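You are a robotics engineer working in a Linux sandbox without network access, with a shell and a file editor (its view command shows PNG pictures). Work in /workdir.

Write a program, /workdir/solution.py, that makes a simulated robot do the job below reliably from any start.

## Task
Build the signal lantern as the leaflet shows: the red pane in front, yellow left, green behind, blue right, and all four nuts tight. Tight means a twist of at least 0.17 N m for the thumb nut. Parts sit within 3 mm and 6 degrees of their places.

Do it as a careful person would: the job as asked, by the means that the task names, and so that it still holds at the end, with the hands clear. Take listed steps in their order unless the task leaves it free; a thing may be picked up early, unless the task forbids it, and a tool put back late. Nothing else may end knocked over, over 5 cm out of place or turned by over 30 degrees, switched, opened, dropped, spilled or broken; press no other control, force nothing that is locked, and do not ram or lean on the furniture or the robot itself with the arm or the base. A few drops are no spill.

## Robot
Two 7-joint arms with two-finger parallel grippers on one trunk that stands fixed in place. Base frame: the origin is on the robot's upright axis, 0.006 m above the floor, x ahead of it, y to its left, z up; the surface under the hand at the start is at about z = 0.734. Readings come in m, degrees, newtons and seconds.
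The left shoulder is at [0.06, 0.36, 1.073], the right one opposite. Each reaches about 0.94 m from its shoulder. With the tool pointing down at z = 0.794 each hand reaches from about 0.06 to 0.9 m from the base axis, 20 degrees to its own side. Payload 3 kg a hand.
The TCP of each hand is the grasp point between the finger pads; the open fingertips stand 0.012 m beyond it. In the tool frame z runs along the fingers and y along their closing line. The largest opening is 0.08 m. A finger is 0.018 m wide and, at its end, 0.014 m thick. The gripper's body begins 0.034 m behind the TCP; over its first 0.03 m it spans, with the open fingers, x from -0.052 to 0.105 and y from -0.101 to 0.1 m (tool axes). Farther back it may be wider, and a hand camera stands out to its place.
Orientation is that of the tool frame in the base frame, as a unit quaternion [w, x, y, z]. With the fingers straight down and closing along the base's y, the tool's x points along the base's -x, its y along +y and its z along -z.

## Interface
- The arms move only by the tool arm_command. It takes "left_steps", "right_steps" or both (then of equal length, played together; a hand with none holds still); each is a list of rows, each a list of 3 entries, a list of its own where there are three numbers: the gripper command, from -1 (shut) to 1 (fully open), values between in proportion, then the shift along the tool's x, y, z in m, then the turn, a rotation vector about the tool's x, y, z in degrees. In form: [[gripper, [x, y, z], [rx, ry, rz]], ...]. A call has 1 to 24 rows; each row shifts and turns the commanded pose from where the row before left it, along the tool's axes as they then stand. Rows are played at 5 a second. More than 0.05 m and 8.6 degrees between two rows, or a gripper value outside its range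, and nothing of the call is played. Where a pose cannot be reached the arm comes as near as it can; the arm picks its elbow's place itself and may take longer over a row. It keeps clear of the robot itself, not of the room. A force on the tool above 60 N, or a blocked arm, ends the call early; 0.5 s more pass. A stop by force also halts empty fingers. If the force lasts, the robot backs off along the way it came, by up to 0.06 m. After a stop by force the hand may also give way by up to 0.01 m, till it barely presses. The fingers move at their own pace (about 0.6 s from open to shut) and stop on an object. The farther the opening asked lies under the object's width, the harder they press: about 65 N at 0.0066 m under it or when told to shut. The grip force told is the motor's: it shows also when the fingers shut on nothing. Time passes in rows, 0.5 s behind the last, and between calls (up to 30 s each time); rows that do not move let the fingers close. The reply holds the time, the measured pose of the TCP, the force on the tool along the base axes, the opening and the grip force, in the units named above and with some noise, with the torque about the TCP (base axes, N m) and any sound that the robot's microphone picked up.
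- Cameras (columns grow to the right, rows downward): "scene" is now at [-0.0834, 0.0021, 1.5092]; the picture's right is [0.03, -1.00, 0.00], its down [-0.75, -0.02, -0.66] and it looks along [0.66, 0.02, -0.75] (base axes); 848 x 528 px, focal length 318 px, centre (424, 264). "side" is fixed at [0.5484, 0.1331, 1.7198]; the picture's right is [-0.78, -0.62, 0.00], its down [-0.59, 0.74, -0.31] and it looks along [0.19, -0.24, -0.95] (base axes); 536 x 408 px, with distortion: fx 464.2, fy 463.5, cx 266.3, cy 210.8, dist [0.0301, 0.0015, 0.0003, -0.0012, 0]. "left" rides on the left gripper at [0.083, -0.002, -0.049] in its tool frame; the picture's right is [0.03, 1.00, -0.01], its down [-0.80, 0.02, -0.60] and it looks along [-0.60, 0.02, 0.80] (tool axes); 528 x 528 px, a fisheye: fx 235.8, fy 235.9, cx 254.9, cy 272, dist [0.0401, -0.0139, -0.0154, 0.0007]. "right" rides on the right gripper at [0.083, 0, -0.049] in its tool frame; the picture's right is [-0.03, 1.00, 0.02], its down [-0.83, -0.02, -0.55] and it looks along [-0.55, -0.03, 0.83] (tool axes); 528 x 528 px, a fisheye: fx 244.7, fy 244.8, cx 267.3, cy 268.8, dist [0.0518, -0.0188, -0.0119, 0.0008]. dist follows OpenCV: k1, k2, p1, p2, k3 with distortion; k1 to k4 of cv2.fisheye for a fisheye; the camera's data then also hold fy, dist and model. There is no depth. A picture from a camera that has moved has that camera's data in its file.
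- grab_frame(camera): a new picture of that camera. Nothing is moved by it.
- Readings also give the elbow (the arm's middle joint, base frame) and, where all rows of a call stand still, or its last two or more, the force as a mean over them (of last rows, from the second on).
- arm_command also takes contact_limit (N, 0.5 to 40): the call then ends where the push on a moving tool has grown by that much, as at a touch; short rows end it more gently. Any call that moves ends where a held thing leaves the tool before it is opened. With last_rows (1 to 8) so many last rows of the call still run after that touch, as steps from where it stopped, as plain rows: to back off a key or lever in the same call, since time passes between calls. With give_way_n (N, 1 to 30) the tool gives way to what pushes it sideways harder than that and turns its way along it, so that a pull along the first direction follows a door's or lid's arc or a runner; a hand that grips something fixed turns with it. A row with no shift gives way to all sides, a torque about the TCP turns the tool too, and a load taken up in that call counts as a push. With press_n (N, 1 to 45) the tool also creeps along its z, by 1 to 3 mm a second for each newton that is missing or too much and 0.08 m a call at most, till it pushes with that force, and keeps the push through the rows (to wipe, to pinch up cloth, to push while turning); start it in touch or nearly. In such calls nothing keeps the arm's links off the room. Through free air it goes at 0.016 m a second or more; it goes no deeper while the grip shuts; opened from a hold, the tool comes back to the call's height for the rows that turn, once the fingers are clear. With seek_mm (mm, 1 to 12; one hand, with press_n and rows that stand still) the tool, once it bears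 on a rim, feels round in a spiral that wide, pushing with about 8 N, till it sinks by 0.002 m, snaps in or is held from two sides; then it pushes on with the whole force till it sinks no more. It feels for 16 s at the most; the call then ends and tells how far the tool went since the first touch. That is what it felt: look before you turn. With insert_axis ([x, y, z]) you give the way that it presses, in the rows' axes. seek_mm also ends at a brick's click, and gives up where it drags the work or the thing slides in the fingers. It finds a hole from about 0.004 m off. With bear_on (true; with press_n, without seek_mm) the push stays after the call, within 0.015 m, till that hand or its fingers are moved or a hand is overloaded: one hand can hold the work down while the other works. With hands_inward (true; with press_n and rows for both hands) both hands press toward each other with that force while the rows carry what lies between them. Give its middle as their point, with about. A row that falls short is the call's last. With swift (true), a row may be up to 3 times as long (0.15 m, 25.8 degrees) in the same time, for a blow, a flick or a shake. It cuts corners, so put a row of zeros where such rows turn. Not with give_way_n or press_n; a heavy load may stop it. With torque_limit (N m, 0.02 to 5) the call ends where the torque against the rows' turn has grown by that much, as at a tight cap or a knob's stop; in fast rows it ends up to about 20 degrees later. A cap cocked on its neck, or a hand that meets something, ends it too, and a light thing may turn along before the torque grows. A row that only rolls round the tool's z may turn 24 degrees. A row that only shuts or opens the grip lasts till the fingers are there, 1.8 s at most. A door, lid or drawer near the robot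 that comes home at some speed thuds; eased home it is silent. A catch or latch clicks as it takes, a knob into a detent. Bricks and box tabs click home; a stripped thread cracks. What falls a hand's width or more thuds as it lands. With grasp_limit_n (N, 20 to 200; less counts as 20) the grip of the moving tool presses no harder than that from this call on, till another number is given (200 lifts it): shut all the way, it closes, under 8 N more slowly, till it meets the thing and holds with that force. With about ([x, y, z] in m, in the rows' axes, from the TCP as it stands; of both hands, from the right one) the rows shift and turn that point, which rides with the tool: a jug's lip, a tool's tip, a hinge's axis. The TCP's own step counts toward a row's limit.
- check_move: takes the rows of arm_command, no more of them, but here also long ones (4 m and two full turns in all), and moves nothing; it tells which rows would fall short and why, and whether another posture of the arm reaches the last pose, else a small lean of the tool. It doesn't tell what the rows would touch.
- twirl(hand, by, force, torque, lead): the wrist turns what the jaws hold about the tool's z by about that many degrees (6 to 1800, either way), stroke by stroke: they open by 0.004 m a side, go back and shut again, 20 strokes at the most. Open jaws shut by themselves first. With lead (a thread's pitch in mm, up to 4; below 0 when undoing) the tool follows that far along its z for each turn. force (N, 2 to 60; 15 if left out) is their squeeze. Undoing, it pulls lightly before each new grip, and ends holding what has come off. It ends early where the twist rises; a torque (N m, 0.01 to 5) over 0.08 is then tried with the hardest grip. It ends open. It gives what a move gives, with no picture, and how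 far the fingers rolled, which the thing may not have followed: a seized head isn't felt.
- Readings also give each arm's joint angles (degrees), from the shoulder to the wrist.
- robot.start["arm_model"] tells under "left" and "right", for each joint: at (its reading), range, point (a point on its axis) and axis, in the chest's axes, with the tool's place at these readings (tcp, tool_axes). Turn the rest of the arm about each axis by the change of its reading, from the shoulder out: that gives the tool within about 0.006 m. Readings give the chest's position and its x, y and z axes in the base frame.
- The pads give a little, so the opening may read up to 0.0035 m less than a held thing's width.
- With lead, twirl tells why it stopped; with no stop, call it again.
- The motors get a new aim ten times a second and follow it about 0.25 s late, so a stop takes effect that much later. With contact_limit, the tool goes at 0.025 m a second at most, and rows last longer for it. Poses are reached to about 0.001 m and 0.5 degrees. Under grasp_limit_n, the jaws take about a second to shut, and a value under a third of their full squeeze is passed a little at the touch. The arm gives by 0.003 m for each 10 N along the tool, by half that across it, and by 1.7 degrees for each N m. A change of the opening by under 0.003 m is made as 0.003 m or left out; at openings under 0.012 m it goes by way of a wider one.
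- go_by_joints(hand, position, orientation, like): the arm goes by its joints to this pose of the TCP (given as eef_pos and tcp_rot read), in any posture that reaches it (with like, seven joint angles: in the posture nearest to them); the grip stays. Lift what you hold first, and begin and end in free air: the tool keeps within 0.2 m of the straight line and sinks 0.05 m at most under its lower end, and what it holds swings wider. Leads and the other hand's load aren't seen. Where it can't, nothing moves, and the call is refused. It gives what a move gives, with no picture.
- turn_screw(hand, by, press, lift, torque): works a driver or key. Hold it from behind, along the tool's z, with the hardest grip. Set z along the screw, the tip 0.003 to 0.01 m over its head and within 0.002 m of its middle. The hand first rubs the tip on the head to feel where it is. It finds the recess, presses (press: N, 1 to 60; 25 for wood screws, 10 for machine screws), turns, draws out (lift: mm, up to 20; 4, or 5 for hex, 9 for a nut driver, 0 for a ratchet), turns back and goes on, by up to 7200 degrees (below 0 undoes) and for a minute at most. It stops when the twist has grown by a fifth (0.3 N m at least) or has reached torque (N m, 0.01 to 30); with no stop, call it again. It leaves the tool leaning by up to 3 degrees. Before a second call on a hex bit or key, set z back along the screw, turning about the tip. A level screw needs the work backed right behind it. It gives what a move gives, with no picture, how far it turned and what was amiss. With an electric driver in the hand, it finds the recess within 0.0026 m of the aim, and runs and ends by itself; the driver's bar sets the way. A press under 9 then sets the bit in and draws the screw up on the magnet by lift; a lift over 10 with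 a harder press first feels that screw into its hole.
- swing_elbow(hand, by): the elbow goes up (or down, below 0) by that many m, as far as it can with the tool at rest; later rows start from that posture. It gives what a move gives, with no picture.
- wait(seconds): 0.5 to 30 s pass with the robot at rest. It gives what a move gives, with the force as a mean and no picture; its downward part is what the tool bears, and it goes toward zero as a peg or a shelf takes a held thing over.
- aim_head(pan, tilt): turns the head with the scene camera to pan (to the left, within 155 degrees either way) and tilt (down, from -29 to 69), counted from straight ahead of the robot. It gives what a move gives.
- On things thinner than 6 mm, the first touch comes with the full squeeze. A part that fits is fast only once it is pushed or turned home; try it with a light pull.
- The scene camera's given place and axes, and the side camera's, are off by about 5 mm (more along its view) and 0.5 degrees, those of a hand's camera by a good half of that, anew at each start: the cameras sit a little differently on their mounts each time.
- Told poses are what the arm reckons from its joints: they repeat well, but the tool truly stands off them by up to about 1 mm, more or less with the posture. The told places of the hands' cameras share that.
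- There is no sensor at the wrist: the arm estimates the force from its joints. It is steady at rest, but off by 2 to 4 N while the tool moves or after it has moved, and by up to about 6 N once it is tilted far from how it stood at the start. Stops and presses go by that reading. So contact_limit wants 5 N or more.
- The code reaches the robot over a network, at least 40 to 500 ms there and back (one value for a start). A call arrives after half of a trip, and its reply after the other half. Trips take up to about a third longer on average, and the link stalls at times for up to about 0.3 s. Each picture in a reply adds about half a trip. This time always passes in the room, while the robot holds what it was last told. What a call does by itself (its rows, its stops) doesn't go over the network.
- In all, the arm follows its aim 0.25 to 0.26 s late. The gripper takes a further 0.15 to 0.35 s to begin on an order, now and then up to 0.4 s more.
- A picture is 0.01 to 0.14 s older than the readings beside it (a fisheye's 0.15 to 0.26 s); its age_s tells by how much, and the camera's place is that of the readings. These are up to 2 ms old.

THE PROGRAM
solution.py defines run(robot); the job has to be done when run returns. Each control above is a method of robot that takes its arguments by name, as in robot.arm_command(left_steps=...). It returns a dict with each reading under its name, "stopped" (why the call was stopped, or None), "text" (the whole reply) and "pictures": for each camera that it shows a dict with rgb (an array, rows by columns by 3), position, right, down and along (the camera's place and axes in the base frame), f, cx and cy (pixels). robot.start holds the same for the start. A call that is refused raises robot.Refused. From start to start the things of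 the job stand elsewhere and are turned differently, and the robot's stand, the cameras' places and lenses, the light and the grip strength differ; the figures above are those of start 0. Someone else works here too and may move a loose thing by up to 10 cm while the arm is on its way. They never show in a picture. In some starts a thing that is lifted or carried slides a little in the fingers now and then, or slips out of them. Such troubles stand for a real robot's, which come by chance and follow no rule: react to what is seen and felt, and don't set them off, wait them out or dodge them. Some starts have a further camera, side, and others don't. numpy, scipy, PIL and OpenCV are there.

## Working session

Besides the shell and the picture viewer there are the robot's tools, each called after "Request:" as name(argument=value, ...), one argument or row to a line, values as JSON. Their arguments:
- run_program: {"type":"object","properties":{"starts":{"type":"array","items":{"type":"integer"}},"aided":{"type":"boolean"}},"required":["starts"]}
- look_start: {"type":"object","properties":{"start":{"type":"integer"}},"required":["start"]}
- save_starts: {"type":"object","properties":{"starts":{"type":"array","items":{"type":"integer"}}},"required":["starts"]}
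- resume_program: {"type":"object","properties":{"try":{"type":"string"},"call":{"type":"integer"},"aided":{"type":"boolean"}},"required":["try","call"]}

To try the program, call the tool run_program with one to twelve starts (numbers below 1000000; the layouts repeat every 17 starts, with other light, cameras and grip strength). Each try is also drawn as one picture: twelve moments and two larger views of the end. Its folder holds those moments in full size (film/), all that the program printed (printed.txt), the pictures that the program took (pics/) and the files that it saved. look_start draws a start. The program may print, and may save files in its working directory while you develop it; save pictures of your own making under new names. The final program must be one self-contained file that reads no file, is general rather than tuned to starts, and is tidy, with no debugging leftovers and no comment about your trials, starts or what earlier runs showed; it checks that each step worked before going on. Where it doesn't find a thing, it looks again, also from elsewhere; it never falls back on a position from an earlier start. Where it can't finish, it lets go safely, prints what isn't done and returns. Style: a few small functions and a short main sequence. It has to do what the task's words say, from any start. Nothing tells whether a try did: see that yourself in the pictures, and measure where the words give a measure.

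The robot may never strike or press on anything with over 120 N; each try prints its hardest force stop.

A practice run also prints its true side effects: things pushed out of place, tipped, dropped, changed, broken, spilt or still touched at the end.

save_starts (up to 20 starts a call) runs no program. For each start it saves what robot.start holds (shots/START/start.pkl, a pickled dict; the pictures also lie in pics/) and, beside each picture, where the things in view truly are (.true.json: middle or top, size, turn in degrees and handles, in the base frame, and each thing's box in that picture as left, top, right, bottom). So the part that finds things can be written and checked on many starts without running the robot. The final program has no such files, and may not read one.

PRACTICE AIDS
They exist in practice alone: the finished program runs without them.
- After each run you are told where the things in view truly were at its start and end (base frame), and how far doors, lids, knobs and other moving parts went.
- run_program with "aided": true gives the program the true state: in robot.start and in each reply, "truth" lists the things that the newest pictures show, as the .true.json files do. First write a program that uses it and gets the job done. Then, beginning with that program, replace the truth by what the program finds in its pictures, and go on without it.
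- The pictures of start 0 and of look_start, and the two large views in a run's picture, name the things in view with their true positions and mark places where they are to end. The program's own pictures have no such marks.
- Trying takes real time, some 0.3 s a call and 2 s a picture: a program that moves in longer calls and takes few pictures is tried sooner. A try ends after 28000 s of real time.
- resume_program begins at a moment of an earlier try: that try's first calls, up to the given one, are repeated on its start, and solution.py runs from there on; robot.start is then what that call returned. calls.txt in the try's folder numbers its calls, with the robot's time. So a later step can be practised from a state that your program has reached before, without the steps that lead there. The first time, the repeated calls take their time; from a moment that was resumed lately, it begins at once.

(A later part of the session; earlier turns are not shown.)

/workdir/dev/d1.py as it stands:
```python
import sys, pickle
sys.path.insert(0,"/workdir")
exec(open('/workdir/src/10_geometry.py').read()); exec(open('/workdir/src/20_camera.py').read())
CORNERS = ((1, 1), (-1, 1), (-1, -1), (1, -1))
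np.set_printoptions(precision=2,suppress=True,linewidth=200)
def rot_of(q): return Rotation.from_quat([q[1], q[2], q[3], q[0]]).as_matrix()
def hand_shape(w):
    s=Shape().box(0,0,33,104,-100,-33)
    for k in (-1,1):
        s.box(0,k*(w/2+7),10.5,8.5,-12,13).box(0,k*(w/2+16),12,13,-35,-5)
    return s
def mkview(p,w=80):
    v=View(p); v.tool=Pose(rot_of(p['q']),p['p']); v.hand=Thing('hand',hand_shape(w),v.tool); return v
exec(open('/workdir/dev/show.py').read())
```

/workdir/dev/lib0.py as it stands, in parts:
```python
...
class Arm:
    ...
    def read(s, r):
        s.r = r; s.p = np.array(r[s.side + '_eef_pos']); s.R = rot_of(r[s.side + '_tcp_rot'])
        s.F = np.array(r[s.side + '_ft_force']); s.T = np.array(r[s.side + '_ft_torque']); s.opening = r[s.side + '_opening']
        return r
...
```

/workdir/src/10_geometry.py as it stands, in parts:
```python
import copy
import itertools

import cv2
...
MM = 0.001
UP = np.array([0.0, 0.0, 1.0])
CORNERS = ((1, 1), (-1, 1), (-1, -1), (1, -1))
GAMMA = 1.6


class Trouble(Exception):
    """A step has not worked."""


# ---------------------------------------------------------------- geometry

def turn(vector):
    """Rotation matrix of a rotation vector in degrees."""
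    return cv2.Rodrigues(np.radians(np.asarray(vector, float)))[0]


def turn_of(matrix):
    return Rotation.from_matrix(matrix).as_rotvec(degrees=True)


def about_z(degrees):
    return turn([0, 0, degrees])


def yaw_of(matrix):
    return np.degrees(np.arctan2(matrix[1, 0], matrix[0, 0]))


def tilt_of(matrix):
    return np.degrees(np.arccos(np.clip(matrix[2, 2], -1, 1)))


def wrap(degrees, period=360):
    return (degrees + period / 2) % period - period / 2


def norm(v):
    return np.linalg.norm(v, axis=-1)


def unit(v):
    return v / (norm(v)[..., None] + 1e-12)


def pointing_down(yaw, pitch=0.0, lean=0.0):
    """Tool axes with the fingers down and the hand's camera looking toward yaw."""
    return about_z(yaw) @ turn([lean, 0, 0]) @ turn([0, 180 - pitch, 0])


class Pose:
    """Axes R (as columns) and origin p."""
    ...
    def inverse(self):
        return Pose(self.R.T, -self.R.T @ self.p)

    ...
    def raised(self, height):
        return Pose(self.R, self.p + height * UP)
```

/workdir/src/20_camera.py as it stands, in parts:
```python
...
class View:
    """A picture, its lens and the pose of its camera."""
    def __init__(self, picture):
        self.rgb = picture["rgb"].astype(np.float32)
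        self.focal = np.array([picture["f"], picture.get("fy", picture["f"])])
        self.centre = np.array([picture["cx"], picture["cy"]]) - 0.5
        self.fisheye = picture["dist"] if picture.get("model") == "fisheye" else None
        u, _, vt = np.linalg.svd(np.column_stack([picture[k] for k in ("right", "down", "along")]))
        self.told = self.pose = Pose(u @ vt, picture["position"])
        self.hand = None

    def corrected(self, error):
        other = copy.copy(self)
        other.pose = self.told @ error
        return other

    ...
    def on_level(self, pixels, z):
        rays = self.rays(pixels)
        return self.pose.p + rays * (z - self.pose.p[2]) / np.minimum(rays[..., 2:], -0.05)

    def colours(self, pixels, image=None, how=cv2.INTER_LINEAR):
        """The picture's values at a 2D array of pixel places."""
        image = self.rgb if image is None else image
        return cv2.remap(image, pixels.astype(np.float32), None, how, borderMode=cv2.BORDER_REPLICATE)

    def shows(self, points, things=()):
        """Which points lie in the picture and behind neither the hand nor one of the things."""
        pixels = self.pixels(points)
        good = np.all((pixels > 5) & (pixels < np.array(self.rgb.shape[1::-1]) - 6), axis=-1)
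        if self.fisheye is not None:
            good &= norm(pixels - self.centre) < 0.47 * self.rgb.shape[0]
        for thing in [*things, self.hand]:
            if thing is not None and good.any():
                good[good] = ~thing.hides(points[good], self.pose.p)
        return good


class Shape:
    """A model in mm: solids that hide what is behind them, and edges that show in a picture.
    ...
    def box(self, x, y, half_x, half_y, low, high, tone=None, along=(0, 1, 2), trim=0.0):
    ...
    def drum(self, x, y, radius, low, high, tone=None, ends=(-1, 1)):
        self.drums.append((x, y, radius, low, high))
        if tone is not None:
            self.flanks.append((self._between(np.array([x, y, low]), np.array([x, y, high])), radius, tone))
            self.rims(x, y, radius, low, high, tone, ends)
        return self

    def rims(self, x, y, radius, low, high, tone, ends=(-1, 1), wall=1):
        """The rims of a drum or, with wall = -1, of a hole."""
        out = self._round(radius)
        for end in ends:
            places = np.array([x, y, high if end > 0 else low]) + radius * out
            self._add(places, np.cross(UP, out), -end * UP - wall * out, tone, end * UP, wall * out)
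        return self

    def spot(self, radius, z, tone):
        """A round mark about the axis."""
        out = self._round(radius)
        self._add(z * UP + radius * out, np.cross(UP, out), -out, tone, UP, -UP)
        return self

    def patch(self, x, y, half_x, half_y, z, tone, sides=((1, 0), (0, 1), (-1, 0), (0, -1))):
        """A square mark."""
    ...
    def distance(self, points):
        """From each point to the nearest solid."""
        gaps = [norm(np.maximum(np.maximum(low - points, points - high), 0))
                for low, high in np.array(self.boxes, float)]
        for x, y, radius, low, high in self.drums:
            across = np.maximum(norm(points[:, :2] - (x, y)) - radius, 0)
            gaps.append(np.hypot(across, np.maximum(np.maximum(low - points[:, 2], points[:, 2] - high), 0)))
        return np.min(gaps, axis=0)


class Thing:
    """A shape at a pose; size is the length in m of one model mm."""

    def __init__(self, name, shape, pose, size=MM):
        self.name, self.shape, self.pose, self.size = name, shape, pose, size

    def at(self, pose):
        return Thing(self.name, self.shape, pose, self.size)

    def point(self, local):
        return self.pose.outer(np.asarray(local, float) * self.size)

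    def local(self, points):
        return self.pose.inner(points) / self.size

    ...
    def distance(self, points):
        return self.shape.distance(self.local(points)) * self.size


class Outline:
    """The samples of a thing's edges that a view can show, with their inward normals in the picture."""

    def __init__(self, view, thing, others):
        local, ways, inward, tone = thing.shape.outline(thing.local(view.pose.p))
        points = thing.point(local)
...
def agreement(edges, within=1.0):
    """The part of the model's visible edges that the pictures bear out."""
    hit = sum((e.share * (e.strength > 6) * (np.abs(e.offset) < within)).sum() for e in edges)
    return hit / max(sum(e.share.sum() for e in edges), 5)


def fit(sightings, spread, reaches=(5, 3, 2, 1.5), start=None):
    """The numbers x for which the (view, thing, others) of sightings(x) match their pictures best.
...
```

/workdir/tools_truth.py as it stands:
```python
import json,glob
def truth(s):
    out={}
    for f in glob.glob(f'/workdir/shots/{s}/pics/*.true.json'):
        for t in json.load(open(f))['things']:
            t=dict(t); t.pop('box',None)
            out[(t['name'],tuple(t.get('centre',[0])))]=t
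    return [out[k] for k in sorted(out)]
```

```bash
cd /workdir; python3 - <<'E'
s=open('src/20_camera.py').read()
s=s.replace('''        self.hand = None

''','''        self.hand = None
        self.tones = np.log(cv2.GaussianBlur(self.rgb, (0, 0), 0.8) + 10)

''')
s=s.replace('''    def shows(self, points, things=()):''','''    def balance(self, level):
        """Counts the tones from the table's, so that light and white balance drop out."""
        pixels = np.stack(np.meshgrid(*(np.arange(0, n, 8) for n in self.rgb.shape[1::-1])), -1).reshape(-1, 2)
        points = self.on_level(pixels, level)
        on_table = np.all((points[:, :2] > AREA[0]) & (points[:, :2] < AREA[1]), axis=1) & self.shows(points)
        tones = self.tones[pixels[on_table, 1], pixels[on_table, 0]]
        if len(tones) > 20:
            green = tones @ (-1, 1.5, -0.5)
            self.tones = self.tones - np.median(tones[green >= np.percentile(green, 25)], axis=0)

    def tinted(self, points, tint):
        """Whether the picture has that tint at a 2D array of points."""
        red, green, blue = np.moveaxis(self.colours(self.pixels(points), self.tones), -1, 0)
        return TINTS[tint](green, red - green, blue - green)

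    def shows(self, points, things=()):''')
open('src/20_camera.py','w').write(s)
s=open('src/10_geometry.py').read()
s=s.replace("GAMMA = 1.6\n",'''GAMMA = 1.6
AREA = np.array([(0.28, -0.64), (0.96, 0.6)])  # the part of the table that is searched, x and y

# Colours, by the logarithms of green, red / green and blue / green, counted from the table's.
TINTS = {
    "table": lambda g, r, b: (g > -0.6) & (abs(r + 0.02) < 0.14) & (abs(b - 0.02) < 0.17),
    "dark": lambda g, r, b: (g < -0.4) & (b > 0.03) & (r > -0.05) & (r < 0.4),
    "white": lambda g, r, b: (g > -0.2) & (r > 0.05) & (r < 0.4) & (b > -0.12),
    "brass": lambda g, r, b: (r - b > 0.35) & (b < -0.12) & (r > 0.05) & (r < 0.75),
    "red": lambda g, r, b: r > 0.62,
    "yellow": lambda g, r, b: (b < -0.45) & (r > 0.1) & (r < 0.72),
    "green": lambda g, r, b: (r + b < -0.32) & (r < 0.08),
    "blue": lambda g, r, b: (b - r > 0.33) & (b > 0.35),
}
''')
open('src/10_geometry.py','w').write(s)
E
cat > src/30_parts.py <<'E'
# ---------------------------------------------------------------- the kit, in model mm

DARK, BRASS, WAX, STEEL = np.array([(-0.3, -0.5, -0.2), (0.7, 0.3, -1), (1.6, -1, 0), (0, 0, 0)])
GLASS = {"red": (1, -0.8, -0.2), "yellow": (0.5, 0.5, -1), "green": (-0.6, 1, -0.5), "blue": (-0.5, -0.5, 1)}
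PLATE, PLATE_TOP, ROD, STUD_TOP = 63.5, 13.1, 48.1, 128.0
POST_TOP, ROOF_TOP, RACK_FLOOR = 114.1, 116.1, 6.0


def circle(radius, z, count):
    angle = np.linspace(0, 2 * np.pi, count, endpoint=False)
    return np.column_stack([radius * np.cos(angle), radius * np.sin(angle), z + 0 * angle])


def base_shape():
    """The FRONT label lies toward -y."""
    shape = Shape(2.5).box(0, 0, PLATE, PLATE, 1.9, PLATE_TOP, DARK, (0, 1), 2)
    for i, j in CORNERS:
        shape.box(i * ROD, j * ROD, 3.7, 3.7, PLATE_TOP, 110, STEEL, (2,))
        shape.drum(i * ROD, j * ROD, 2.5, 110, STUD_TOP)
    shape.drum(0, 0, 24.2, PLATE_TOP, 26.4).spot(24.2, 26.5, -DARK).spot(21.4, 26.5, DARK)
    return shape.patch(0, -57.2, 27.2, 5, PLATE_TOP, -DARK, ((1, 0), (0, 1), (-1, 0)))


def roof_shape():
    """The loop on the chimney lies along x."""
    shape = Shape(2.0).box(0, 0, PLATE, PLATE, 0, 2, DARK, (0, 1), 1)
    shape.drum(0, 0, 36, 2, 8).drum(0, 0, 28, 8, 16).drum(0, 0, 20, 16, 41).drum(0, 0, 22.5, 40, 45)
    shape.drum(0, 0, 14, 45, 50).box(0, 0, 12, 2, 50, 72.3)
    for i, j in CORNERS:
        shape.rims(i * ROD, j * ROD, 3, 0, 2, DARK, wall=-1)
    return shape


def hand_shape(opening):
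    """What of the gripper its own camera sees, in the tool's frame."""
    shape = Shape().box(0, 0, 24, 104, -100, -32)
    for side in (-1, 1):
        shape.box(0, side * (opening / 2 + 7), 10.5, 8.5, -10, 13)
        shape.box(0, side * (opening / 2 + 14), 11.5, 8, -20, -5)
        shape.box(0, side * (opening / 2 + 19), 12, 9, -35, -18)
    return shape


class Kind:
    """How one sort of part looks and is held.

    core: points that show its tint however it is turned about z; repeat: degrees after which its
    outline is the same (0 if round); mark: points and tint that tell such turns apart; same: degrees
    after which it fits its place again; holds: places for the TCP; width: between the pads there.
    """

    def __init__(self, shape, tint, core, repeat, holds, width, floor=0.0, mark=None, same=None):
        self.shape, self.tint, self.core, self.repeat = shape, tint, np.array(core, float), repeat
        self.holds, self.width, self.floor, self.mark = np.array(holds, float), width, floor, mark
        self.same = repeat if same is None else same


KINDS = {
    "base": Kind(base_shape(), "dark", circle(40, PLATE_TOP, 8), 90,
                 [(i * ROD, j * ROD, 101) for i, j in CORNERS], 7.4,
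                 mark=([(x, -57.5, PLATE_TOP) for x in range(-24, 25, 3)], "white")),
    "roof": Kind(roof_shape(), "dark", circle(48, 2, 8), 90, [(0, 0, 43)], 44,
                 mark=(circle(10.3, 0, 16)[:9, [0, 2, 1]] + (0, 0, 60.3), "brass"), same=180),
    "candle": Kind(Shape().drum(0, 0, 19.1, 0, 50.4, WAX), "white", circle(10, 50, 4), 0, [(0, 0, 43)], 38.2),
    "post": Kind(Shape().box(0, 0, 10.45, 10.45, 0, 101, BRASS).patch(0, 0, 4.05, 4.05, 101, DARK), "brass",
                 [(0, 0, 45), (0, 0, 65), *circle(7, 80, 4), *circle(7, 92, 4)], 90, [(0, 0, 90)], 21,
                 RACK_FLOOR),
    "nut": Kind(Shape(1.0).drum(0, 0, 11.3, 4.5, 13, BRASS).drum(0, 0, 6, 0, 4.5).spot(2.4, 14.3, DARK), "brass",
                circle(7, 13, 6), 0, [(0, 0, 14.5)], 22.5),
    **{colour: Kind(Shape().box(0, 0, 40.35, 1.45, 0, 99, np.array(tone), (0, 2), 3), colour,
                    [(0, 0, 70), (0, 0, 80), (0, 0, 90)], 180, [(0, 0, 90)], 3, RACK_FLOOR)
       for colour, tone in GLASS.items()},
}
RACKS = {"post rack": Shape().box(0, 0, 103.7, 27, 0, 23), "pane rack": Shape().box(0, 0, 107.7, 46.3, 0, 25)}


# ---------------------------------------------------------------- finding things

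def grid(low, high, step, z):
    return np.stack(np.meshgrid(np.arange(low[0], high[0], step), np.arange(low[1], high[1], step), [z],
                                indexing="ij"), -1)[:, :, 0]


def tint_share(views, points, tint, others=()):
    """For each row of points, the part of their sightings that has the tint."""
    seen = [view.shows(points, others) for view in views]
    hits = sum((view.tinted(points, tint) & shown).sum(-1) for view, shown in zip(views, seen))
    return hits / np.maximum(sum(shown.sum(-1) for shown in seen), 0.6 * points.shape[1])


def contrast(views, thing, shifts, others):
    """From 0 to 1 for each shift of the thing: how well its outline stands out in the pictures."""
    total, count = np.zeros(len(shifts)), 0.0
    for view in views:
        outline = Outline(view, thing, others)
        some = np.flatnonzero(outline.tone.any(1))
        if outline.visible < 0.3 or len(some) < 8:
            continue
        some = some[::1 + len(some) // 70]
        pixels = view.pixels(thing.point(outline.local[some]) + shifts[:, None])
        inner, outer = (view.colours(pixels + k * outline.normal[some], view.tones) for k in (1.5, -1.5))
        change = ((inner - outer) * outline.tone[some]).sum(-1)
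        total += outline.visible * np.average(np.clip(change / 0.25, -0.5, 1), axis=1, weights=outline.share[some])
        count += outline.visible
    return total / max(count, 0.6)


def refine(thing, views, others=(), spread=(4, 4, 0.01, 0.01, 0.01, 5), reaches=(4, 2.5, 1.5, 1.5)):
    """The thing moved to where the pictures show it, and how well they bear it out."""
    def moved(x):
        return thing.at(thing.pose.moved(x[:3] * MM, x[3:]))

    x, edges = fit(lambda x: [(view, moved(x), others) for view in views], spread, reaches)
    return moved(x), agreement(edges)


def faced(thing, views):
    """The thing turned so that its mark lies where the pictures show it, and by how much that wins."""
    points, tint = KINDS[thing.name].mark
    turned = [thing.at(thing.pose @ Pose(about_z(90 * k))) for k in range(4)]
    shares = tint_share(views, np.array([t.point(points) for t in turned]), tint)
    return turned[np.argmax(shares)], np.diff(np.sort(shares)[[1, 3]])[0]


def search(model, views, others, low, high, repeat):
    """The likeliest poses of the model, turned about z and shifted into a rectangle, best first."""
    kind = KINDS[model.name]
    spots = grid(low, high, 2.5 * MM, 0).reshape(-1, 3)
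    shares = np.concatenate([tint_share(views, some[:, None] + model.point(kind.core), kind.tint, others)
                             for some in np.array_split(spots, 1 + len(spots) // 20000)])
    spots = spots[shares >= max(0.3, 0.6 * shares.max())]
    tiles = np.floor(spots[:, :2] / 0.03) @ (1000, 1)
    found = []
    for tile in np.unique(tiles):
        some = spots[tiles == tile]
        middle = some.mean(0)
        near = sorted(views, key=lambda view: norm(view.pose.p[:2] - middle[:2]))[:3]
        things = [model.at(Pose(about_z(yaw), middle) @ model.pose) for yaw in np.arange(0, repeat or 1, 5)]
        scores = np.array([contrast(near, thing, some - middle, others) for thing in things])
        which, where = np.unravel_index(np.argmax(scores), scores.shape)
        found.append((scores.max(), things[which].at(things[which].pose.moved(some[where] - middle)), near))
    return sorted(found, key=lambda entry: -entry[0])


E
cat > dev/t8.py <<'E'
exec(open('/workdir/dev/d1.py').read()); exec(open('/workdir/src/30_parts.py').read())
import glob,time
from tools_truth import truth
for f in sorted(glob.glob('runs/007_start*/pics.pkl'))[int(sys.argv[1])::2]:
    s=int(f.split('start')[1].split('/')[0]); P=pickle.load(open(f,'rb')); T=truth(s%17)
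    b=[t for t in T if 'base' in t['name']][0]; z=b['foot_top_z'][0]; size=b['size'][0]/127
    V=[mkview(p) for k,p in P.items() if k!='scene']
    for v in V: v.balance(z)
    out=[];t0=time.time()
    for n,k in KINDS.items():
        F=search(Thing(n,k.shape,Pose(None,[0,0,z+k.floor*size]),size),V,[],*AREA,k.repeat)
        tr=[t for t in T if n in t['name'] and 'rack' not in t['name']]
        good=[];bad=0
        for t in tr:
            c=[(sc,th,nv) for sc,th,nv in F if norm(th.pose.p[:2]-t['centre'][:2])<.012]
            good.append('%.2f/%.2f'%(c[0][0],refine(c[0][1],c[0][2][:1])[1]) if c else 'MISS')
        c=[(sc,th,nv) for sc,th,nv in F if min(norm(th.pose.p[:2]-t['centre'][:2]) for t in tr)>(.05 if n not in('nut','post') else .02)]
        out.append('%s %s (%s)'%(n,min(good) if 'MISS' not in good else 'MISS','%.2f/%.2f'%(c[0][0],refine(c[0][1],c[0][2][:1])[1]) if c else '-'))
    print(s,' '.join(out),'%.0fs'%(time.time()-t0),flush=True)
E
export OMP_NUM_THREADS=1; python3 dev/t8.py 0 & python3 dev/t8.py 1; wait
```

```text
102 base 0.80/0.86 (0.46/0.29) roof 0.93/1.00 (0.70/0.48) candle 0.96/0.96 (0.41/0.30) post 0.71/0.66 (0.45/0.35) nut 0.92/0.59 (0.52/0.24) red 0.71/0.79 (0.32/0.36) yellow 0.64/0.59 (0.46/0.31) green 0.84/0.70 (-) blue 0.84/0.68 (0.28/0.30) 30s
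104 base 0.57/0.83 (0.50/0.57) roof 0.73/0.49 (0.47/0.38) candle 0.67/0.98 (0.53/0.63) post 0.56/0.53 (0.50/0.37) nut 0.65/0.77 (0.61/0.26) red 0.81/0.54 (-) yellow 0.81/0.76 (0.52/0.37) green 0.60/0.49 (-) blue 0.63/0.57 (-) 31s
105 base 0.70/0.86 (0.46/0.32) roof 0.85/1.00 (0.55/0.48) candle 0.80/0.96 (0.26/0.25) post 0.79/0.71 (0.39/0.34) nut 0.89/0.60 (0.71/0.37) red 0.73/0.68 (0.28/0.24) yellow 0.65/0.64 (0.39/0.23) green 0.78/0.70 (0.14/0.12) blue 0.94/0.78 (-) 26s
106 base 0.71/0.82 (0.47/0.32) roof 0.94/1.00 (0.69/0.47) candle 0.99/0.84 (0.50/0.18) post 0.81/0.51 (0.54/0.45) nut 0.96/0.83 (0.67/0.38) red 0.87/0.87 (-) yellow 0.89/0.79 (0.60/0.40) green 0.70/0.63 (-) blue 0.88/0.89 (-) 27s
107 base 0.54/0.85 (0.32/0.26) roof 0.76/1.00 (0.49/0.33) candle 0.75/0.96 (0.52/0.36) post 0.66/0.59 (0.55/0.33) nut 0.68/0.62 (0.60/0.43) red 0.97/0.94 (0.44/0.46) yellow 0.97/0.63 (0.49/0.38) green 0.61/0.62 (0.17/0.09) blue 0.79/0.93 (-) 25s
108 base 0.63/0.77 (0.36/0.27) roof 0.87/1.00 (0.46/0.41) candle 1.00/0.99 (0.52/0.35) post 0.75/0.54 (0.53/0.42) nut 0.93/0.74 (0.56/0.52) red 0.81/0.65 (0.22/0.20) yellow 0.66/0.82 (0.45/0.40) green 0.63/0.65 (-) blue 0.88/0.68 (-) 27s
110 base 0.69/0.87 (0.48/0.29) roof 0.85/1.00 (0.49/0.38) candle 0.82/0.95 (0.57/0.38) post 0.65/0.50 (0.42/0.32) nut 0.90/0.55 (0.70/0.21) red 0.84/0.69 (0.26/0.36) yellow 0.52/0.67 (0.54/0.36) green 0.63/0.64 (0.19/0.17) blue 0.72/0.68 (-) 28s
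113 base 0.59/0.65 (0.52/0.28) roof 0.99/1.00 (0.62/0.52) candle 0.85/0.97 (0.55/0.27) post 0.61/0.72 (0.42/0.37) nut 0.86/0.60 (0.52/0.41) red 0.91/0.67 (-) yellow 0.84/0.73 (0.45/0.20) green 0.84/0.92 (-) blue 0.86/0.70 (-) 26s
114 base 0.48/0.82 (0.34/0.31) roof 0.74/1.00 (0.50/0.38) candle 0.78/0.84 (0.58/0.41) post 0.73/0.72 (0.44/0.57) nut 0.76/0.77 (0.78/0.57) red 0.84/0.70 (0.28/0.27) yellow 0.64/0.61 (0.53/0.36) green 0.58/0.52 (0.16/0.06) blue 0.98/0.72 (0.24/0.27) 29s
115 base 0.52/0.83 (0.41/0.28) roof 0.84/1.00 (0.45/0.41) candle 0.88/0.84 (0.42/0.29) post 0.62/0.41 (0.52/0.30) nut 0.81/0.38 (0.55/0.40) red 0.88/0.78 (-) yellow 0.89/0.84 (0.52/0.50) green 0.77/0.93 (0.20/0.33) blue 0.90/0.85 (-) 29s
116 base 0.71/0.86 (0.40/0.26) roof 0.91/0.97 (0.60/0.47) candle 0.96/1.00 (0.43/0.12) post 0.61/0.52 (0.44/0.31) nut 0.95/0.69 (0.61/0.45) red 0.71/0.70 (0.15/0.07) yellow 0.76/0.48 (0.45/0.35) green 0.57/0.55 (-) blue 0.88/0.70 (-) 26s
117 base 0.57/0.85 (0.49/0.31) roof 0.85/0.66 (0.46/0.49) candle 0.73/0.66 (0.54/0.36) post 0.72/0.49 (0.44/0.37) nut 0.81/0.86 (0.63/0.50) red 0.83/0.97 (0.14/0.02) yellow 0.88/0.63 (0.53/0.45) green 0.64/0.56 (-) blue 0.56/0.69 (0.13/0.25) 25s
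```

```bash
cd /workdir; python3 - <<'E'
s=open('src/20_camera.py').read()
s=s.replace('''        return np.min(gaps, axis=0)

''','''        return np.min(gaps, axis=0)

    @functools.cached_property
    def frame(self):
        """Points along all edges of the solids."""
        wires = Shape(6.0)
        for low, high in self.boxes:
            wires.box(*((low + high) / 2)[:2], *((high - low) / 2)[:2], low[2], high[2], STEEL, trim=-3)
        for drum in self.drums:
            wires.rims(*drum, STEEL)
        return wires.samples[:, 0]

''')
s=s.replace('''        return self.shape.distance(self.local(points)) * self.size
''','''        return self.shape.distance(self.local(points)) * self.size

    def gap(self, others):
        """The least distance to any of the other things."""
        own = self.point(self.shape.frame)
        return min([min(other.distance(own).min(), self.distance(other.point(other.shape.frame)).min())
                    for other in others], default=1.0)
''')
open('src/20_camera.py','w').write(s)
s=open('src/10_geometry.py').read().replace("import copy\n","import copy\nimport functools\n")
open('src/10_geometry.py','w').write(s)
s=open('src/30_parts.py').read()
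s=s.replace('''    shares = np.concatenate([tint_share(views, some[:, None] + model.point(kind.core), kind.tint, others)
                             for some in np.array_split(spots, 1 + len(spots) // 20000)])
''','''    if not len(spots):
        return []
    shares = np.concatenate([tint_share(views, some[:, None] + core, kind.tint, others)
                             for some in np.array_split(spots, 1 + len(spots) // 20000)])
''').replace('''    spots = grid(low, high, 2.5 * MM, 0).reshape(-1, 3)
''','''    spots, core = grid(low, high, 2.5 * MM, 0), model.point(kind.core)
    hits = sum(view.tinted(spots + point, kind.tint).astype(int) for view in views for point in core[::2])
    spots = spots[hits >= 2]
''')
a=s.index('def hand_shape'); b=s.index('class Kind')
s=s[:a]+s[b:]
open('src/30_parts.py','w').write(s)
E
cat > src/40_hand.py <<'E'
# ---------------------------------------------------------------- the hands

STILL = [0.0, 0.0, 0.0]


def gripper_shape(opening, camera=None):
    """The gripper in mm in the tool's frame; with the camera's place also the camera and the wrist."""
    shape = Shape().box(0, 0, 21, 103, -100, -33)
    for side in (-1, 1):
        shape.box(0, side * (opening / 2 + 7), 9.5, 7.5, -9, 12)
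        shape.box(0, side * (opening / 2 + 14), 10.5, 7, -20, -5)
        shape.box(0, side * (opening / 2 + 19), 11, 8, -35, -18)
    if camera is not None:
        shape.box(camera[0] + 6, camera[1], 21, 17, camera[2] - 32, camera[2] + 8)
        shape.box(50, 0, 30, 12, -100, -65).box(-36, 0, 16, 22, -90, -42)
        shape.drum(0, 0, 34, -106, -70).drum(0, 0, 60, -250, -106)
    return shape


class Hand:
    """One arm with its gripper and camera. held is the part in it, posed in the tool's frame."""

    def __init__(self, robot, side):
        self.robot, self.side = robot, side
        self.sign = 1 if side == "left" else -1
        self.shoulder = np.add(robot.start["chest position"], robot.start["arm_model"][side]["point"][0])
        self.read(robot.start)
        self.aim, self.width = self.pose, self.opening
        self.camera_error, self.held = Pose(), None
        self.camera = self.pose.inner(robot.start["pictures"][side]["position"])

    def read(self, reply):
        w, x, y, z = reply[self.side + "_tcp_rot"]
        self.pose = Pose(Rotation.from_quat([x, y, z, w]).as_matrix(), reply[self.side + "_eef_pos"])
        self.force = np.array(reply[self.side + "_ft_force"])
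        self.torque = np.array(reply[self.side + "_ft_torque"])
        self.opening = reply[self.side + "_opening"]
        self.reply = reply

    def look(self):
        view = View(self.robot.grab_frame(camera=self.side)["pictures"][self.side])
        view.hand = Thing("hand", gripper_shape(self.opening / MM), self.pose)
        return view.corrected(self.camera_error)

    def body(self, pose, opening):
        return Thing("hand", gripper_shape(opening / MM, self.camera / MM), pose)

    def load(self):
        """The held part where it now is."""
        return self.held.at(self.pose @ self.held.pose)

    def heading(self, pose):
        """The tool's yaw, counted so that it lies nearest to the middle of the last joint's range."""
        middle = np.degrees(np.arctan2(*(pose.p - self.shoulder)[1::-1])) - self.sign * 45
        offset = wrap(np.degrees(np.arctan2(-pose.R[0, 1], pose.R[1, 1])) - middle)
        return middle + offset, offset

    def spare(self, pose):
        """How much farther the arm could stretch at that pose."""
        wrist = pose.p - 0.207 * pose.R[:, 2] - self.shoulder
        along = wrist @ pose.R[:, 2]
        return 0.719 - np.hypot(norm(wrist - along * pose.R[:, 2]) - 0.088, along)

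    def reaches(self, pose, spare=0.005):
        return self.spare(pose) > spare and abs(self.heading(pose)[1]) < 140

    def within_reach(self, pose, spare=0.005):
        """The pose, drawn toward the shoulder as far as needed."""
        while self.spare(pose) < spare:
            pose = pose.moved(0.002 * unit((self.shoulder - pose.p) * (1, 1, 0.05)))
        return pose

    def rows_to(self, target, speed):
        """Rows along a straight line, turning the way round that the last joint allows."""
        start = self.aim
        yaw = self.heading(target)[0] - self.heading(start)[0]
        rest = turn_of((about_z(yaw) @ start.R).T @ target.R)
        count = int(max(norm(target.p - start.p) / (speed / 5), (abs(yaw) + norm(rest)) / 8.4)) + 1
        rows = []
        for part in np.arange(1, count + 1) / count:
            pose = Pose(about_z(yaw * part) @ start.R @ turn(rest * part), start.p + part * (target.p - start.p))
            step = self.aim.inverse() @ pose
            rows.append([self.width / 0.04 - 1, step.p.tolist(), turn_of(step.R).tolist()])
            self.aim = pose
        return rows

    def play(self, rows, **options):
        """Plays the rows and tells whether all of them ran."""
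        for first in range(0, len(rows), 24):
            self.read(self.robot.arm_command(**{self.side + "_steps": rows[first:first + 24]}, **options))
            if self.reply["stopped"]:
                self.aim = self.pose
                return False
        return True

    def pause(self, count=2):
        return [[self.width / 0.04 - 1, STILL, STILL]] * count

    def go(self, *targets, speed=0.22):
        """Moves through free air."""
        if norm(self.aim.p - self.pose.p) > 2 * MM or norm(turn_of(self.aim.R.T @ self.pose.R)) > 1:
            self.aim = self.pose
        rows = [row for target in targets for row in self.rows_to(target, speed)]
        if not self.play(rows + self.pause(1)):
            raise Trouble(f"the {self.side} hand was stopped: {self.reply['stopped']}")

    def feel(self, target, speed, limit=7):
        """Moves until the push grows by limit; tells whether it got all the way."""
        return self.play(self.rows_to(target, speed), contact_limit=limit)

    def travel(self, target, height):
        """Up to the height, across, and down to the target."""
        ends = [self.within_reach(pose.raised(max(height - pose.p[2], 0))) for pose in (self.aim, target)]
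        self.go(*ends, target)

    def settle(self, target, within=0.25 * MM):
        """Comes to rest close to the target; the joints stick, so each correction takes a new run-up."""
        aim = target
        for _ in range(7):
            self.go(aim.moved((-2.5 * MM, self.sign * 2.5 * MM, 3 * MM)), aim)
            miss, twist = target.p - self.pose.p, turn_of(target.R @ self.pose.R.T)
            if norm(miss[:2]) < within and abs(miss[2]) < 0.8 * MM and norm(twist) < 0.3:
                break
            aim = aim.moved(0.8 * miss, 0.7 * twist)

    def jaws(self, width, **options):
        self.width = float(np.clip(width, 0, 0.08))
        self.play(self.pause(2), **options)


E
cat > src/50_bench.py <<'E'
# ---------------------------------------------------------------- the bench

class Bench:
    """The two hands and what is known of the things on the table."""

    def __init__(self, robot):
        self.hands = [Hand(robot, "left"), Hand(robot, "right")]
        self.level, self.size = 0.74, MM  # first guesses; calibrate measures both
        self.base = None
        self.loose, self.racks, self.fitted = [], [], []  # fitted parts are posed in the base's frame

    @property
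    def cruise(self):
        """A height of the TCP at which a carried part clears everything."""
        return self.level + 245 * self.size

    def lantern(self):
        if self.base is None:
            return []
        return [self.base] + [part.at(self.base.pose @ part.pose) for part in self.fitted]

    def things(self, but=None):
        return [thing for thing in self.lantern() + self.loose + self.racks if thing is not but]

    def model(self, name):
        kind = KINDS[name]
        return Thing(name, kind.shape, Pose(None, (0, 0, self.level + kind.floor * self.size)), self.size)

    def replace(self, old, new):
        if old is self.base:
            self.base = new
        self.loose = [new if thing is old else thing for thing in self.loose]
        return new

    def park(self, hand):
        rest = Pose(pointing_down(0), (0.42, hand.sign * 0.6, self.level + 0.3))
        if norm(hand.pose.p - rest.p) > 0.02:
            hand.travel(rest, self.cruise)

    def bring(self, hand, pose):
        """Takes one hand to the pose, with the other out of the way."""
        self.park(self.hands[hand is self.hands[0]])
        hand.travel(hand.within_reach(pose), self.cruise)

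    def look(self, hand):
        view = hand.look()
        view.balance(self.level)
        return view

    def look_at(self, hand, point, yaw, pitch, slant, height):
        """A picture of the point, seen at slant degrees from the vertical, with the TCP at the height."""
        axes = pointing_down(yaw, pitch)
        camera = axes @ hand.camera
        back = (self.level + height + camera[2] - point[2]) * np.tan(np.radians(slant))
        place = point - about_z(yaw)[:, 0] * back - camera
        self.bring(hand, hand.within_reach(Pose(axes, (*place[:2], self.level + height)), 0.02))
        return self.look(hand)

    def overview(self, hand, shift=0.0):
        return [self.look_at(hand, np.array([x + shift, hand.sign * y, self.level]), 0, -12, 0, 0.3)
                for x, y in ((0.61, 0.12), (0.54, 0.33))]

    def find(self, name, views, count=1, others=None, near=None, enough=0.55):
        """Up to count things of that name which the pictures show and which are not among the others."""
        kind = KINDS[name]
        others = list(self.things() if others is None else others)
        low, high = AREA if near is None else (near[:2] - 0.14, near[:2] + 0.14)
        rated = []
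        for _, thing, shown in search(self.model(name), views, others, low, high, kind.repeat)[:4 + 3 * count]:
            thing, borne_out = refine(thing, shown, others)
            tint = tint_share(shown, thing.point(kind.core)[None], kind.tint, others)[0]
            rated.append(((contrast(shown, thing, np.zeros((1, 3)), others)[0] + borne_out + tint) / 3, thing, shown))
        found = []
        for score, thing, shown in sorted(rated, key=lambda entry: -entry[0]):
            middle = thing.point(kind.core.mean(0))[None]
            if all(other.distance(middle)[0] > 8 * MM for other in others + found):
                DBG('cand', name, round(score, 2), thing.pose.p, round(yaw_of(thing.pose.R)), level=2 if len(found) <= count else 9)
                if score > enough:
                    found.append(faced(thing, shown)[0] if kind.mark else thing)
        return found[:count]

    def calibrate(self, views):
        """Measures the cameras' seats, the table's height and the kit's size on the base."""
        for hand in self.hands[::-1]:
            for yaw, pitch, slant in ((-30, 12, 40), (45, -22, 12), (90, 12, 40), (150, -5, 28)):
                views[hand].append(self.look_at(hand, self.base.point((0, 0, 50)), -hand.sign * yaw, pitch, slant, 0.18))
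        first = self.base

        def unpack(x):
            base = Thing("base", first.shape, first.pose.moved(x[:3] * MM, x[3] * UP), first.size * (1 + x[4]))
            return base, [Pose(turn(x[k + 3:k + 6]), x[k:k + 3] * MM) for k in (5, 11)]

        def sightings(x):
            base, errors = unpack(x)
            return [(view.corrected(error), base, ()) for hand, error in zip(self.hands, errors) for view in views[hand]]

        x, edges = fit(sightings, [8, 8, 10, 5, 0.05] + [2, 2, 3, 0.3, 0.3, 0.3] * 2, (10, 7, 5, 3, 2, 1.5, 1.5, 1.5))
        self.base, errors = unpack(x)
        self.level, self.size = self.base.pose.p[2], self.base.size
        for hand, error in zip(self.hands, errors):
            hand.camera_error = error
        DBG('calib', x, self.base.pose.p * 1000, self.size * 127000, [round(agreement([e]), 2) for e in edges])
        self.base, lead = faced(self.base, [view for view, _, _ in sightings(x)])
        return agreement(edges) > 0.7 and lead > 0.2

    def note_racks(self):
        self.racks = []
        for rack, names in (("post rack", ["post"]), ("pane rack", list(GLASS))):
            places = np.array([thing.pose.p[:2] for thing in self.loose if thing.name in names])
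            way = np.linalg.svd(places - places.mean(0))[2][0]
            pose = Pose(about_z(np.degrees(np.arctan2(way[1], way[0]))), (*places.mean(0), self.level))
            self.racks.append(Thing(rack, RACKS[rack], pose, self.size))

    def survey(self):
        wide = {hand: self.overview(hand) for hand in self.hands}
        self.base = self.find("base", [views[0] for views in wide.values()], enough=0.3)[0]
        self.calibrate({hand: views[:1] for hand, views in wide.items()})
        views = [view.corrected(hand.camera_error) for hand in self.hands for view in wide[hand]]
        for name, count in (("roof", 1), *((colour, 1) for colour in GLASS), ("post", 4), ("candle", 1)):
            self.loose += self.find(name, views, count)
        self.note_racks()
        self.loose += self.find("nut", views, 4)


E
cat > dev/dbg.py <<'E'
import pickle, time
np.set_printoptions(precision=3, suppress=True, linewidth=220)
_LOG = open('log.txt', 'w')
_STATE = {'n': 0, 'views': [], 'calls': 0, 'bench': None, 'robot': None, 'snaps': {}}
def DBG(*a, level=1):
    if level < 9:
        print('[%d]' % _STATE['calls'], *[round(float(v), 4) if isinstance(v, (float, np.floating)) else (np.array(v) if isinstance(v, list) else v) for v in a], file=_LOG, flush=True)
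class _Spy:
    def __init__(s, robot): s._r = robot; s.start = robot.start; s.Refused = robot.Refused
    def __getattr__(s, name):
        f = getattr(s._r, name)
        def call(**kw):
            _STATE['calls'] += 1
            r = f(**kw)
            if name == 'grab_frame':
                _STATE['pic'] = r
            else:
                side = kw.get('hand') or ('left' if 'left_steps' in kw else 'right')
                opts = {k: v for k, v in kw.items() if not k.endswith('steps')}
                extra = [l for l in r['text'].split('\n') if not l.startswith(('t:', 'left_', 'right_', 'chest', 'head pan', 'left joints', 'right joints'))]
                if opts or extra or r['stopped']:
                    DBG('   .', name, side, opts, 'p', np.array(r[side + '_eef_pos']) * 1000, 'F', r[side + '_ft_force'], 'T', r[side + '_ft_torque'], 'w', r[side + '_opening'], r[side + '_grip_force'], r['stopped'], ' | '.join(extra))
            return r
        return call
_look = Hand.look
def _spy_look(self):
    v = _look(self); r = _STATE['pic']; b = _STATE['bench']
    P = lambda p: (p.R, p.p)
    rec = dict(pic=r['pictures'][self.side], side=self.side, tool=P(self.pose), opening=self.opening, error=P(self.camera_error), truth=r.get('truth'),
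               held=self.held and (self.held.name, P(self.held.pose)), call=_STATE['calls'])
    if b is not None:
        rec.update(level=b.level, size=b.size, base=b.base and P(b.base.pose), loose=[(t.name, P(t.pose)) for t in b.loose], racks=[(t.name, P(t.pose)) for t in b.racks],
                   fitted=[(t.name, P(t.pose)) for t in b.fitted], hands=[dict(error=P(h.camera_error), camera=h.camera, width=h.width, aim=P(h.aim), held=h.held and (h.held.name, P(h.held.pose))) for h in b.hands])
    rec['pic'] = {k: x for k, x in rec['pic'].items() if k != 'rgb'}
    rec['png'] = cv2.imencode('.png', r['pictures'][self.side]['rgb'])[1]
    pickle.dump(rec, open('v%04d.pkl' % _STATE['calls'], 'wb'))
    return v
Hand.look = _spy_look
_init = Bench.__init__
def _spy_init(self, robot):
    _init(self, robot if isinstance(robot, _Spy) else _Spy(robot)); _STATE['bench'] = self
Bench.__init__ = _spy_init
def TRUTH(thing):
    T = _STATE['pic'].get('truth') or []
    c = thing.point((0, 0, {'base': 64, 'roof': 36.15, 'candle': 26.45, 'post': 50.5, 'nut': 7.15}.get(thing.name, 49.5)))
    T = sorted([t for t in T if thing.name in t['name'] and 'rack' not in t['name']], key=lambda t: norm(c - t['centre']))
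    return 'vs truth %s yaw %.1f/%s tilt %.1f/%s' % (((c - T[0]['centre']) * 1000).round(1), yaw_of(thing.pose.R), T[0]['yaw'], tilt_of(thing.pose.R), T[0]['tilt']) if T else ''
E
cat > src/60_steps.py <<'E'
# ---------------------------------------------------------------- taking a part

def symmetric(goal, step):
    return [goal @ Pose(about_z(yaw)) for yaw in range(0, 360, step or 15)]


def open_width(part):
    return KINDS[part.name].width * part.size + 16 * MM


def grips(part):
    """(cost, tool pose in the part's frame) for the ways to hold the part."""
    kind = KINDS[part.name]
    leans = (0, -3, 3, -6, 6) if part.name in GLASS else (0,)
    pitches = {"nut": (0,), "post": (0, -10, 10, -20, 20, -30, 30, -40, 40), "candle": (0, -10, 10, -20, 20, -30, -40)}
    for hold, yaw, pitch, lean in itertools.product(kind.holds, range(0, 360, kind.repeat or 15),
                                                    pitches.get(part.name, (0, -8, 8, -16, 16)), leans):
        yield abs(pitch) / 10 + abs(lean) / 2, Pose(pointing_down(yaw, pitch, lean), hold * part.size)


def effort(bench, hand, tool, opening, others):
    """What speaks against that pose of the tool; infinite if it is out of reach or blocked."""
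    if not hand.reaches(tool) or not hand.reaches(tool.raised(0.03)):
        return np.inf
    body = hand.body(tool, opening)
    gap = body.gap([thing for thing in others if norm((thing.pose.p - tool.p)[:2]) < 0.27])
    if gap < 2 * MM or body.point(body.shape.frame)[:, 2].min() < bench.level:
        return np.inf
    return (hand.heading(tool)[1] / 120) ** 2 + max(0, 0.012 - gap) / 0.003 + max(0, 0.03 - hand.spare(tool)) / 0.015


def best_goal(bench, hand, part, grip, goals, others):
    """(effort, goal) for the easiest of the goals with the part held by that grip."""
    options = [pose for goal in goals for pose in symmetric(goal, KINDS[part.name].same)]
    costs = [effort(bench, hand, pose @ grip, open_width(part) - 8 * MM, others) for pose in options]
    return min(costs), options[np.argmin(costs)]


def plan_grip(bench, part, goals):
    """The hand and grip that suit both the part's place and one of the goals, or None."""
    others = bench.things(but=part)
    options = sorted(((cost, hand, grip) for cost, grip in grips(part) for hand in bench.hands), key=lambda o: o[0])
    best, choice = np.inf, None
    for cost, hand, grip in options:
        if cost < best:
            cost += effort(bench, hand, part.pose @ grip, open_width(part), others)
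        if cost < best - 0.3:
            cost += best_goal(bench, hand, part, grip, goals, others)[0]
            if cost < best:
                best, choice = cost, (hand, grip)
    return choice


def see_held(bench, hand, view):
    """Measures how the part sits in the hand; tells how well the picture bears that out."""
    held = hand.held

    def seat(x):
        return Pose(turn(x[3:]), x[:3] * MM) @ held.pose

    flat = held.name not in ("candle", "roof", "nut")
    spread = (2, 0.5, 2, 0.4 if flat else 1, 3, 0.4 if flat else 3)
    x, edges = fit(lambda x: [(view, held.at(hand.pose @ seat(x)), ())], spread, (6, 4, 2.5, 1.5, 1.5))
    hand.held = held.at(seat(x))
    DBG('held', held.name, x, agreement(edges), TRUTH(hand.load()))
    return agreement(edges)


def see_base(bench, hand, view):
    others = bench.things(but=bench.base) + ([hand.load()] if hand.held else [])
    base, score = refine(bench.base, [view], others, (4, 4, 0.3, 0.01, 0.01, 3))
    DBG('base', (base.pose.p - bench.base.pose.p) * 1000, yaw_of(base.pose.R) - yaw_of(bench.base.pose.R), score, TRUTH(base))
    bench.base = base
    return score


def take(bench, part, goals):
    hand, grip = plan_grip(bench, part, goals)
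    DBG('take', part.name, hand.side, hand.heading(part.pose @ grip), 180 - tilt_of(grip.R), hand.spare(part.pose @ grip))
    hand.width = 0.08
    bench.bring(hand, (part.pose @ grip).raised(0.055))
    for k in range(1):
        seen, score = refine(part, [bench.look(hand)], bench.things(but=part), reaches=(8, 5, 3, 1.5, 1.5))
        DBG('seen', (seen.pose.p - part.pose.p) * 1000, score, TRUTH(seen))
        part = bench.replace(part, seen)
    tool = part.pose @ grip
    hand.jaws(open_width(part))
    hand.go(tool.raised(0.025), speed=0.1)
    hand.feel(tool, 0.025)
    hand.jaws(0, grasp_limit_n=40)
    hand.play(hand.pause(3), grasp_limit_n=40)
    hand.held = part.at(hand.pose.inverse() @ part.pose)
    bench.loose = [thing for thing in bench.loose if thing is not part]
    see_held(bench, hand, bench.look(hand))
    hand.feel(hand.aim.raised(0.028), 0.025, 30)
    see_held(bench, hand, bench.look(hand))
    return hand


def release(bench, hand):
    hand.jaws(open_width(hand.held) - 8 * MM)
    hand.held = None
    hand.go(hand.aim.raised(0.05), speed=0.1)


def fit_part(bench, hand, places, entry):
    part = hand.held
    goal = best_goal(bench, hand, part, part.pose.inverse(), [bench.base.pose @ p for p in places], bench.things())[1]
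    place = bench.base.pose.inverse() @ goal

    def tool(height):
        return (bench.base.pose @ place @ hand.held.pose.inverse()).raised(height * bench.size)

    bench.bring(hand, tool(max(entry + 12, 60)))
    view = bench.look(hand)
    see_held(bench, hand, view), see_base(bench, hand, view)
    hand.go(tool(entry + 4), speed=0.05)
    view = bench.look(hand)
    see_held(bench, hand, view), see_base(bench, hand, view)
    hand.settle(tool(entry + 2))
    DBG('settled', (hand.pose.p - tool(entry + 2).p) * 1000, hand.force)
    ok = hand.feel(hand.aim.raised(-8 * bench.size), 0.005)
    DBG('entered', ok, (hand.pose.p - tool(0).p) * 1000)
    if ok:
        ok = hand.feel(hand.aim.raised(tool(3).p[2] - hand.aim.p[2]), 0.015, 10)
        DBG('down', ok, (hand.pose.p - tool(0).p) * 1000)
    if ok:
        ok = hand.feel(hand.aim.raised(-5 * bench.size), 0.005)
        DBG('home', ok, (hand.pose.p - tool(0).p) * 1000)
    view = bench.look(hand)
    see_held(bench, hand, view), see_base(bench, hand, view)
    release(bench, hand)
    bench.fitted.append(part.at(place))
    bench.look(hand)
    DBG('fitted', TRUTH(bench.lantern()[-1]))
    return place


def run(robot):
    bench = Bench(robot)
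    bench.survey()
    goal = Pose(about_z(-90), (0.5, 0.0, bench.level))
    hand = take(bench, bench.base, [goal])
    goal = best_goal(bench, hand, hand.held, hand.held.pose.inverse(), [goal], bench.loose)[1]
    tool = goal @ hand.held.pose.inverse()
    hand.go(tool.raised(0.025), tool.raised(0.008), speed=0.1)
    hand.feel(tool.raised(-0.002), 0.005, 15)
    release(bench, hand)
    bench.base = bench.base.at(goal)
    see_base(bench, hand, bench.look_at(hand, bench.base.point((0, 0, 50)), 0, 0, 30, 0.2))

    def spot(x, y, z, yaw=0):
        return Pose(about_z(yaw), np.array([x, y, z]) * bench.size)

    def step(name, places, entry):
        part = [t for t in bench.loose if t.name == name][0]
        hand = take(bench, part, [bench.base.pose @ p for p in places])
        return fit_part(bench, hand, places, entry)

    step("candle", [spot(0, 0, PLATE_TOP)], 13.5)
    places = [spot(i * ROD, j * ROD, PLATE_TOP) for i, j in CORNERS]
    while places:
        done = step("post", places, STUD_TOP - PLATE_TOP)
        places = [p for p in places if norm(p.p - done.p) > 0.01]
    for name, x, y, yaw in (("yellow", -1, 0, 90), ("green", 0, 1, 0), ("red", 0, -1, 0), ("blue", 1, 0, 90)):
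        step(name, [spot(x * ROD, y * ROD, PLATE_TOP, yaw)], 101)
    step("roof", [spot(0, 0, POST_TOP)], STUD_TOP - POST_TOP)
    for hand in bench.hands:
        bench.park(hand)
E
cat > mk.sh <<'E'
#!/bin/bash
# development build: sources plus logging
cd /workdir; cat src/[1-5]*.py dev/dbg.py src/[6-9]*.py $@ > solution.py; python3 -m py_compile solution.py && echo built
E
chmod +x mk.sh; ./mk.sh
```

```text
built
```

Request:
run_program(
  starts=[9],
  aided=true,
)

```text
start 9: the program crashed; ended at 508 s after 291 calls; force stops 0; side effects: lantern yellow is still touched; picture: runs/008_start9/film.png
truly, at the start (base frame, m): lantern base middle [0.541, 0.04, 0.81], turned -112.0 degrees; lantern candle middle [0.732, 0.075, 0.77], turned -8.0 degrees; corner post middle [0.794, 0.342, 0.802], turned -78.0 degrees; corner post middle [0.8, 0.286, 0.802], turned -172.0 degrees; corner post middle [0.805, 0.23, 0.802], turned 96.0 degrees; corner post middle [0.81, 0.174, 0.802], turned -78.0 degrees; blue pane middle [0.803, -0.12, 0.801], turned 93.0 degrees; red pane middle [0.81, -0.238, 0.801], turned 93.0 degrees; green pane middle [0.749, -0.242, 0.801], turned 93.0 degrees; yellow pane middle [0.742, -0.124, 0.801], turned 93.0 degrees; lantern roof middle [0.611, -0.204, 0.78], turned 96.0 degrees; thumb nut middle [0.618, 0.224, 0.75], turned 40.0 degrees; thumb nut middle [0.602, 0.172, 0.75], turned -87.0 degrees; thumb nut middle [0.682, 0.279, 0.75], turned -2.0 degrees; thumb nut middle [0.573, 0.371, 0.75], turned -60.0 degrees; pane rack middle [0.776, -0.181, 0.755], turned -87.0 degrees
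truly, at the end (base frame, m): lantern base middle [0.516, 0.038, 0.81], turned -124.0 degrees; lantern candle middle [0.499, -0.08, 0.77], turned -2.0 degrees; corner post middle [0.794, 0.343, 0.802], turned -84.0 degrees; corner post middle [0.8, 0.287, 0.802], turned -174.0 degrees; corner post middle [0.552, -0.067, 0.796], turned 111.0 degrees; corner post middle [0.454, -0.045, 0.796], turned -110.0 degrees; blue pane middle [0.468, 0.034, 0.819], turned 7.0 degrees; red pane middle [0.541, -0.003, 0.811], turned 93.0 degrees; green pane middle [0.383, 0.03, 0.752], turned 152.0 degrees; yellow pane middle [0.199, -0.124, 0.743], turned -25.0 degrees; lantern roof middle [0.611, -0.204, 0.78], turned 96.0 degrees; thumb nut middle [0.618, 0.224, 0.75], turned 40.0 degrees; thumb nut middle [0.602, 0.172, 0.75], turned -87.0 degrees; thumb nut middle [0.682, 0.279, 0.75], turned -2.0 degrees; thumb nut middle [0.573, 0.371, 0.75], turned -60.0 degrees; pane rack middle [0.777, -0.181, 0.755], turned -86.0 degrees
Traceback (most recent call last):
  File "solution.py", line 1000, in run
    step("roof", [spot(0, 0, POST_TOP)], STUD_TOP - POST_TOP)
    ~~~~^^^^^^^^^^^^^^^^^^^^^^^^^^^^^^^^^^^^^^^^^^^^^^^^^^^^^
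  File "solution.py", line 989, in step
    part = [t for t in bench.loose if t.name == name][0]
           ~~~~~~~~~~~~~~~~~~~~~~~~~~~~~~~~~~~~~~~~~~^^^
IndexError: list index out of range
```

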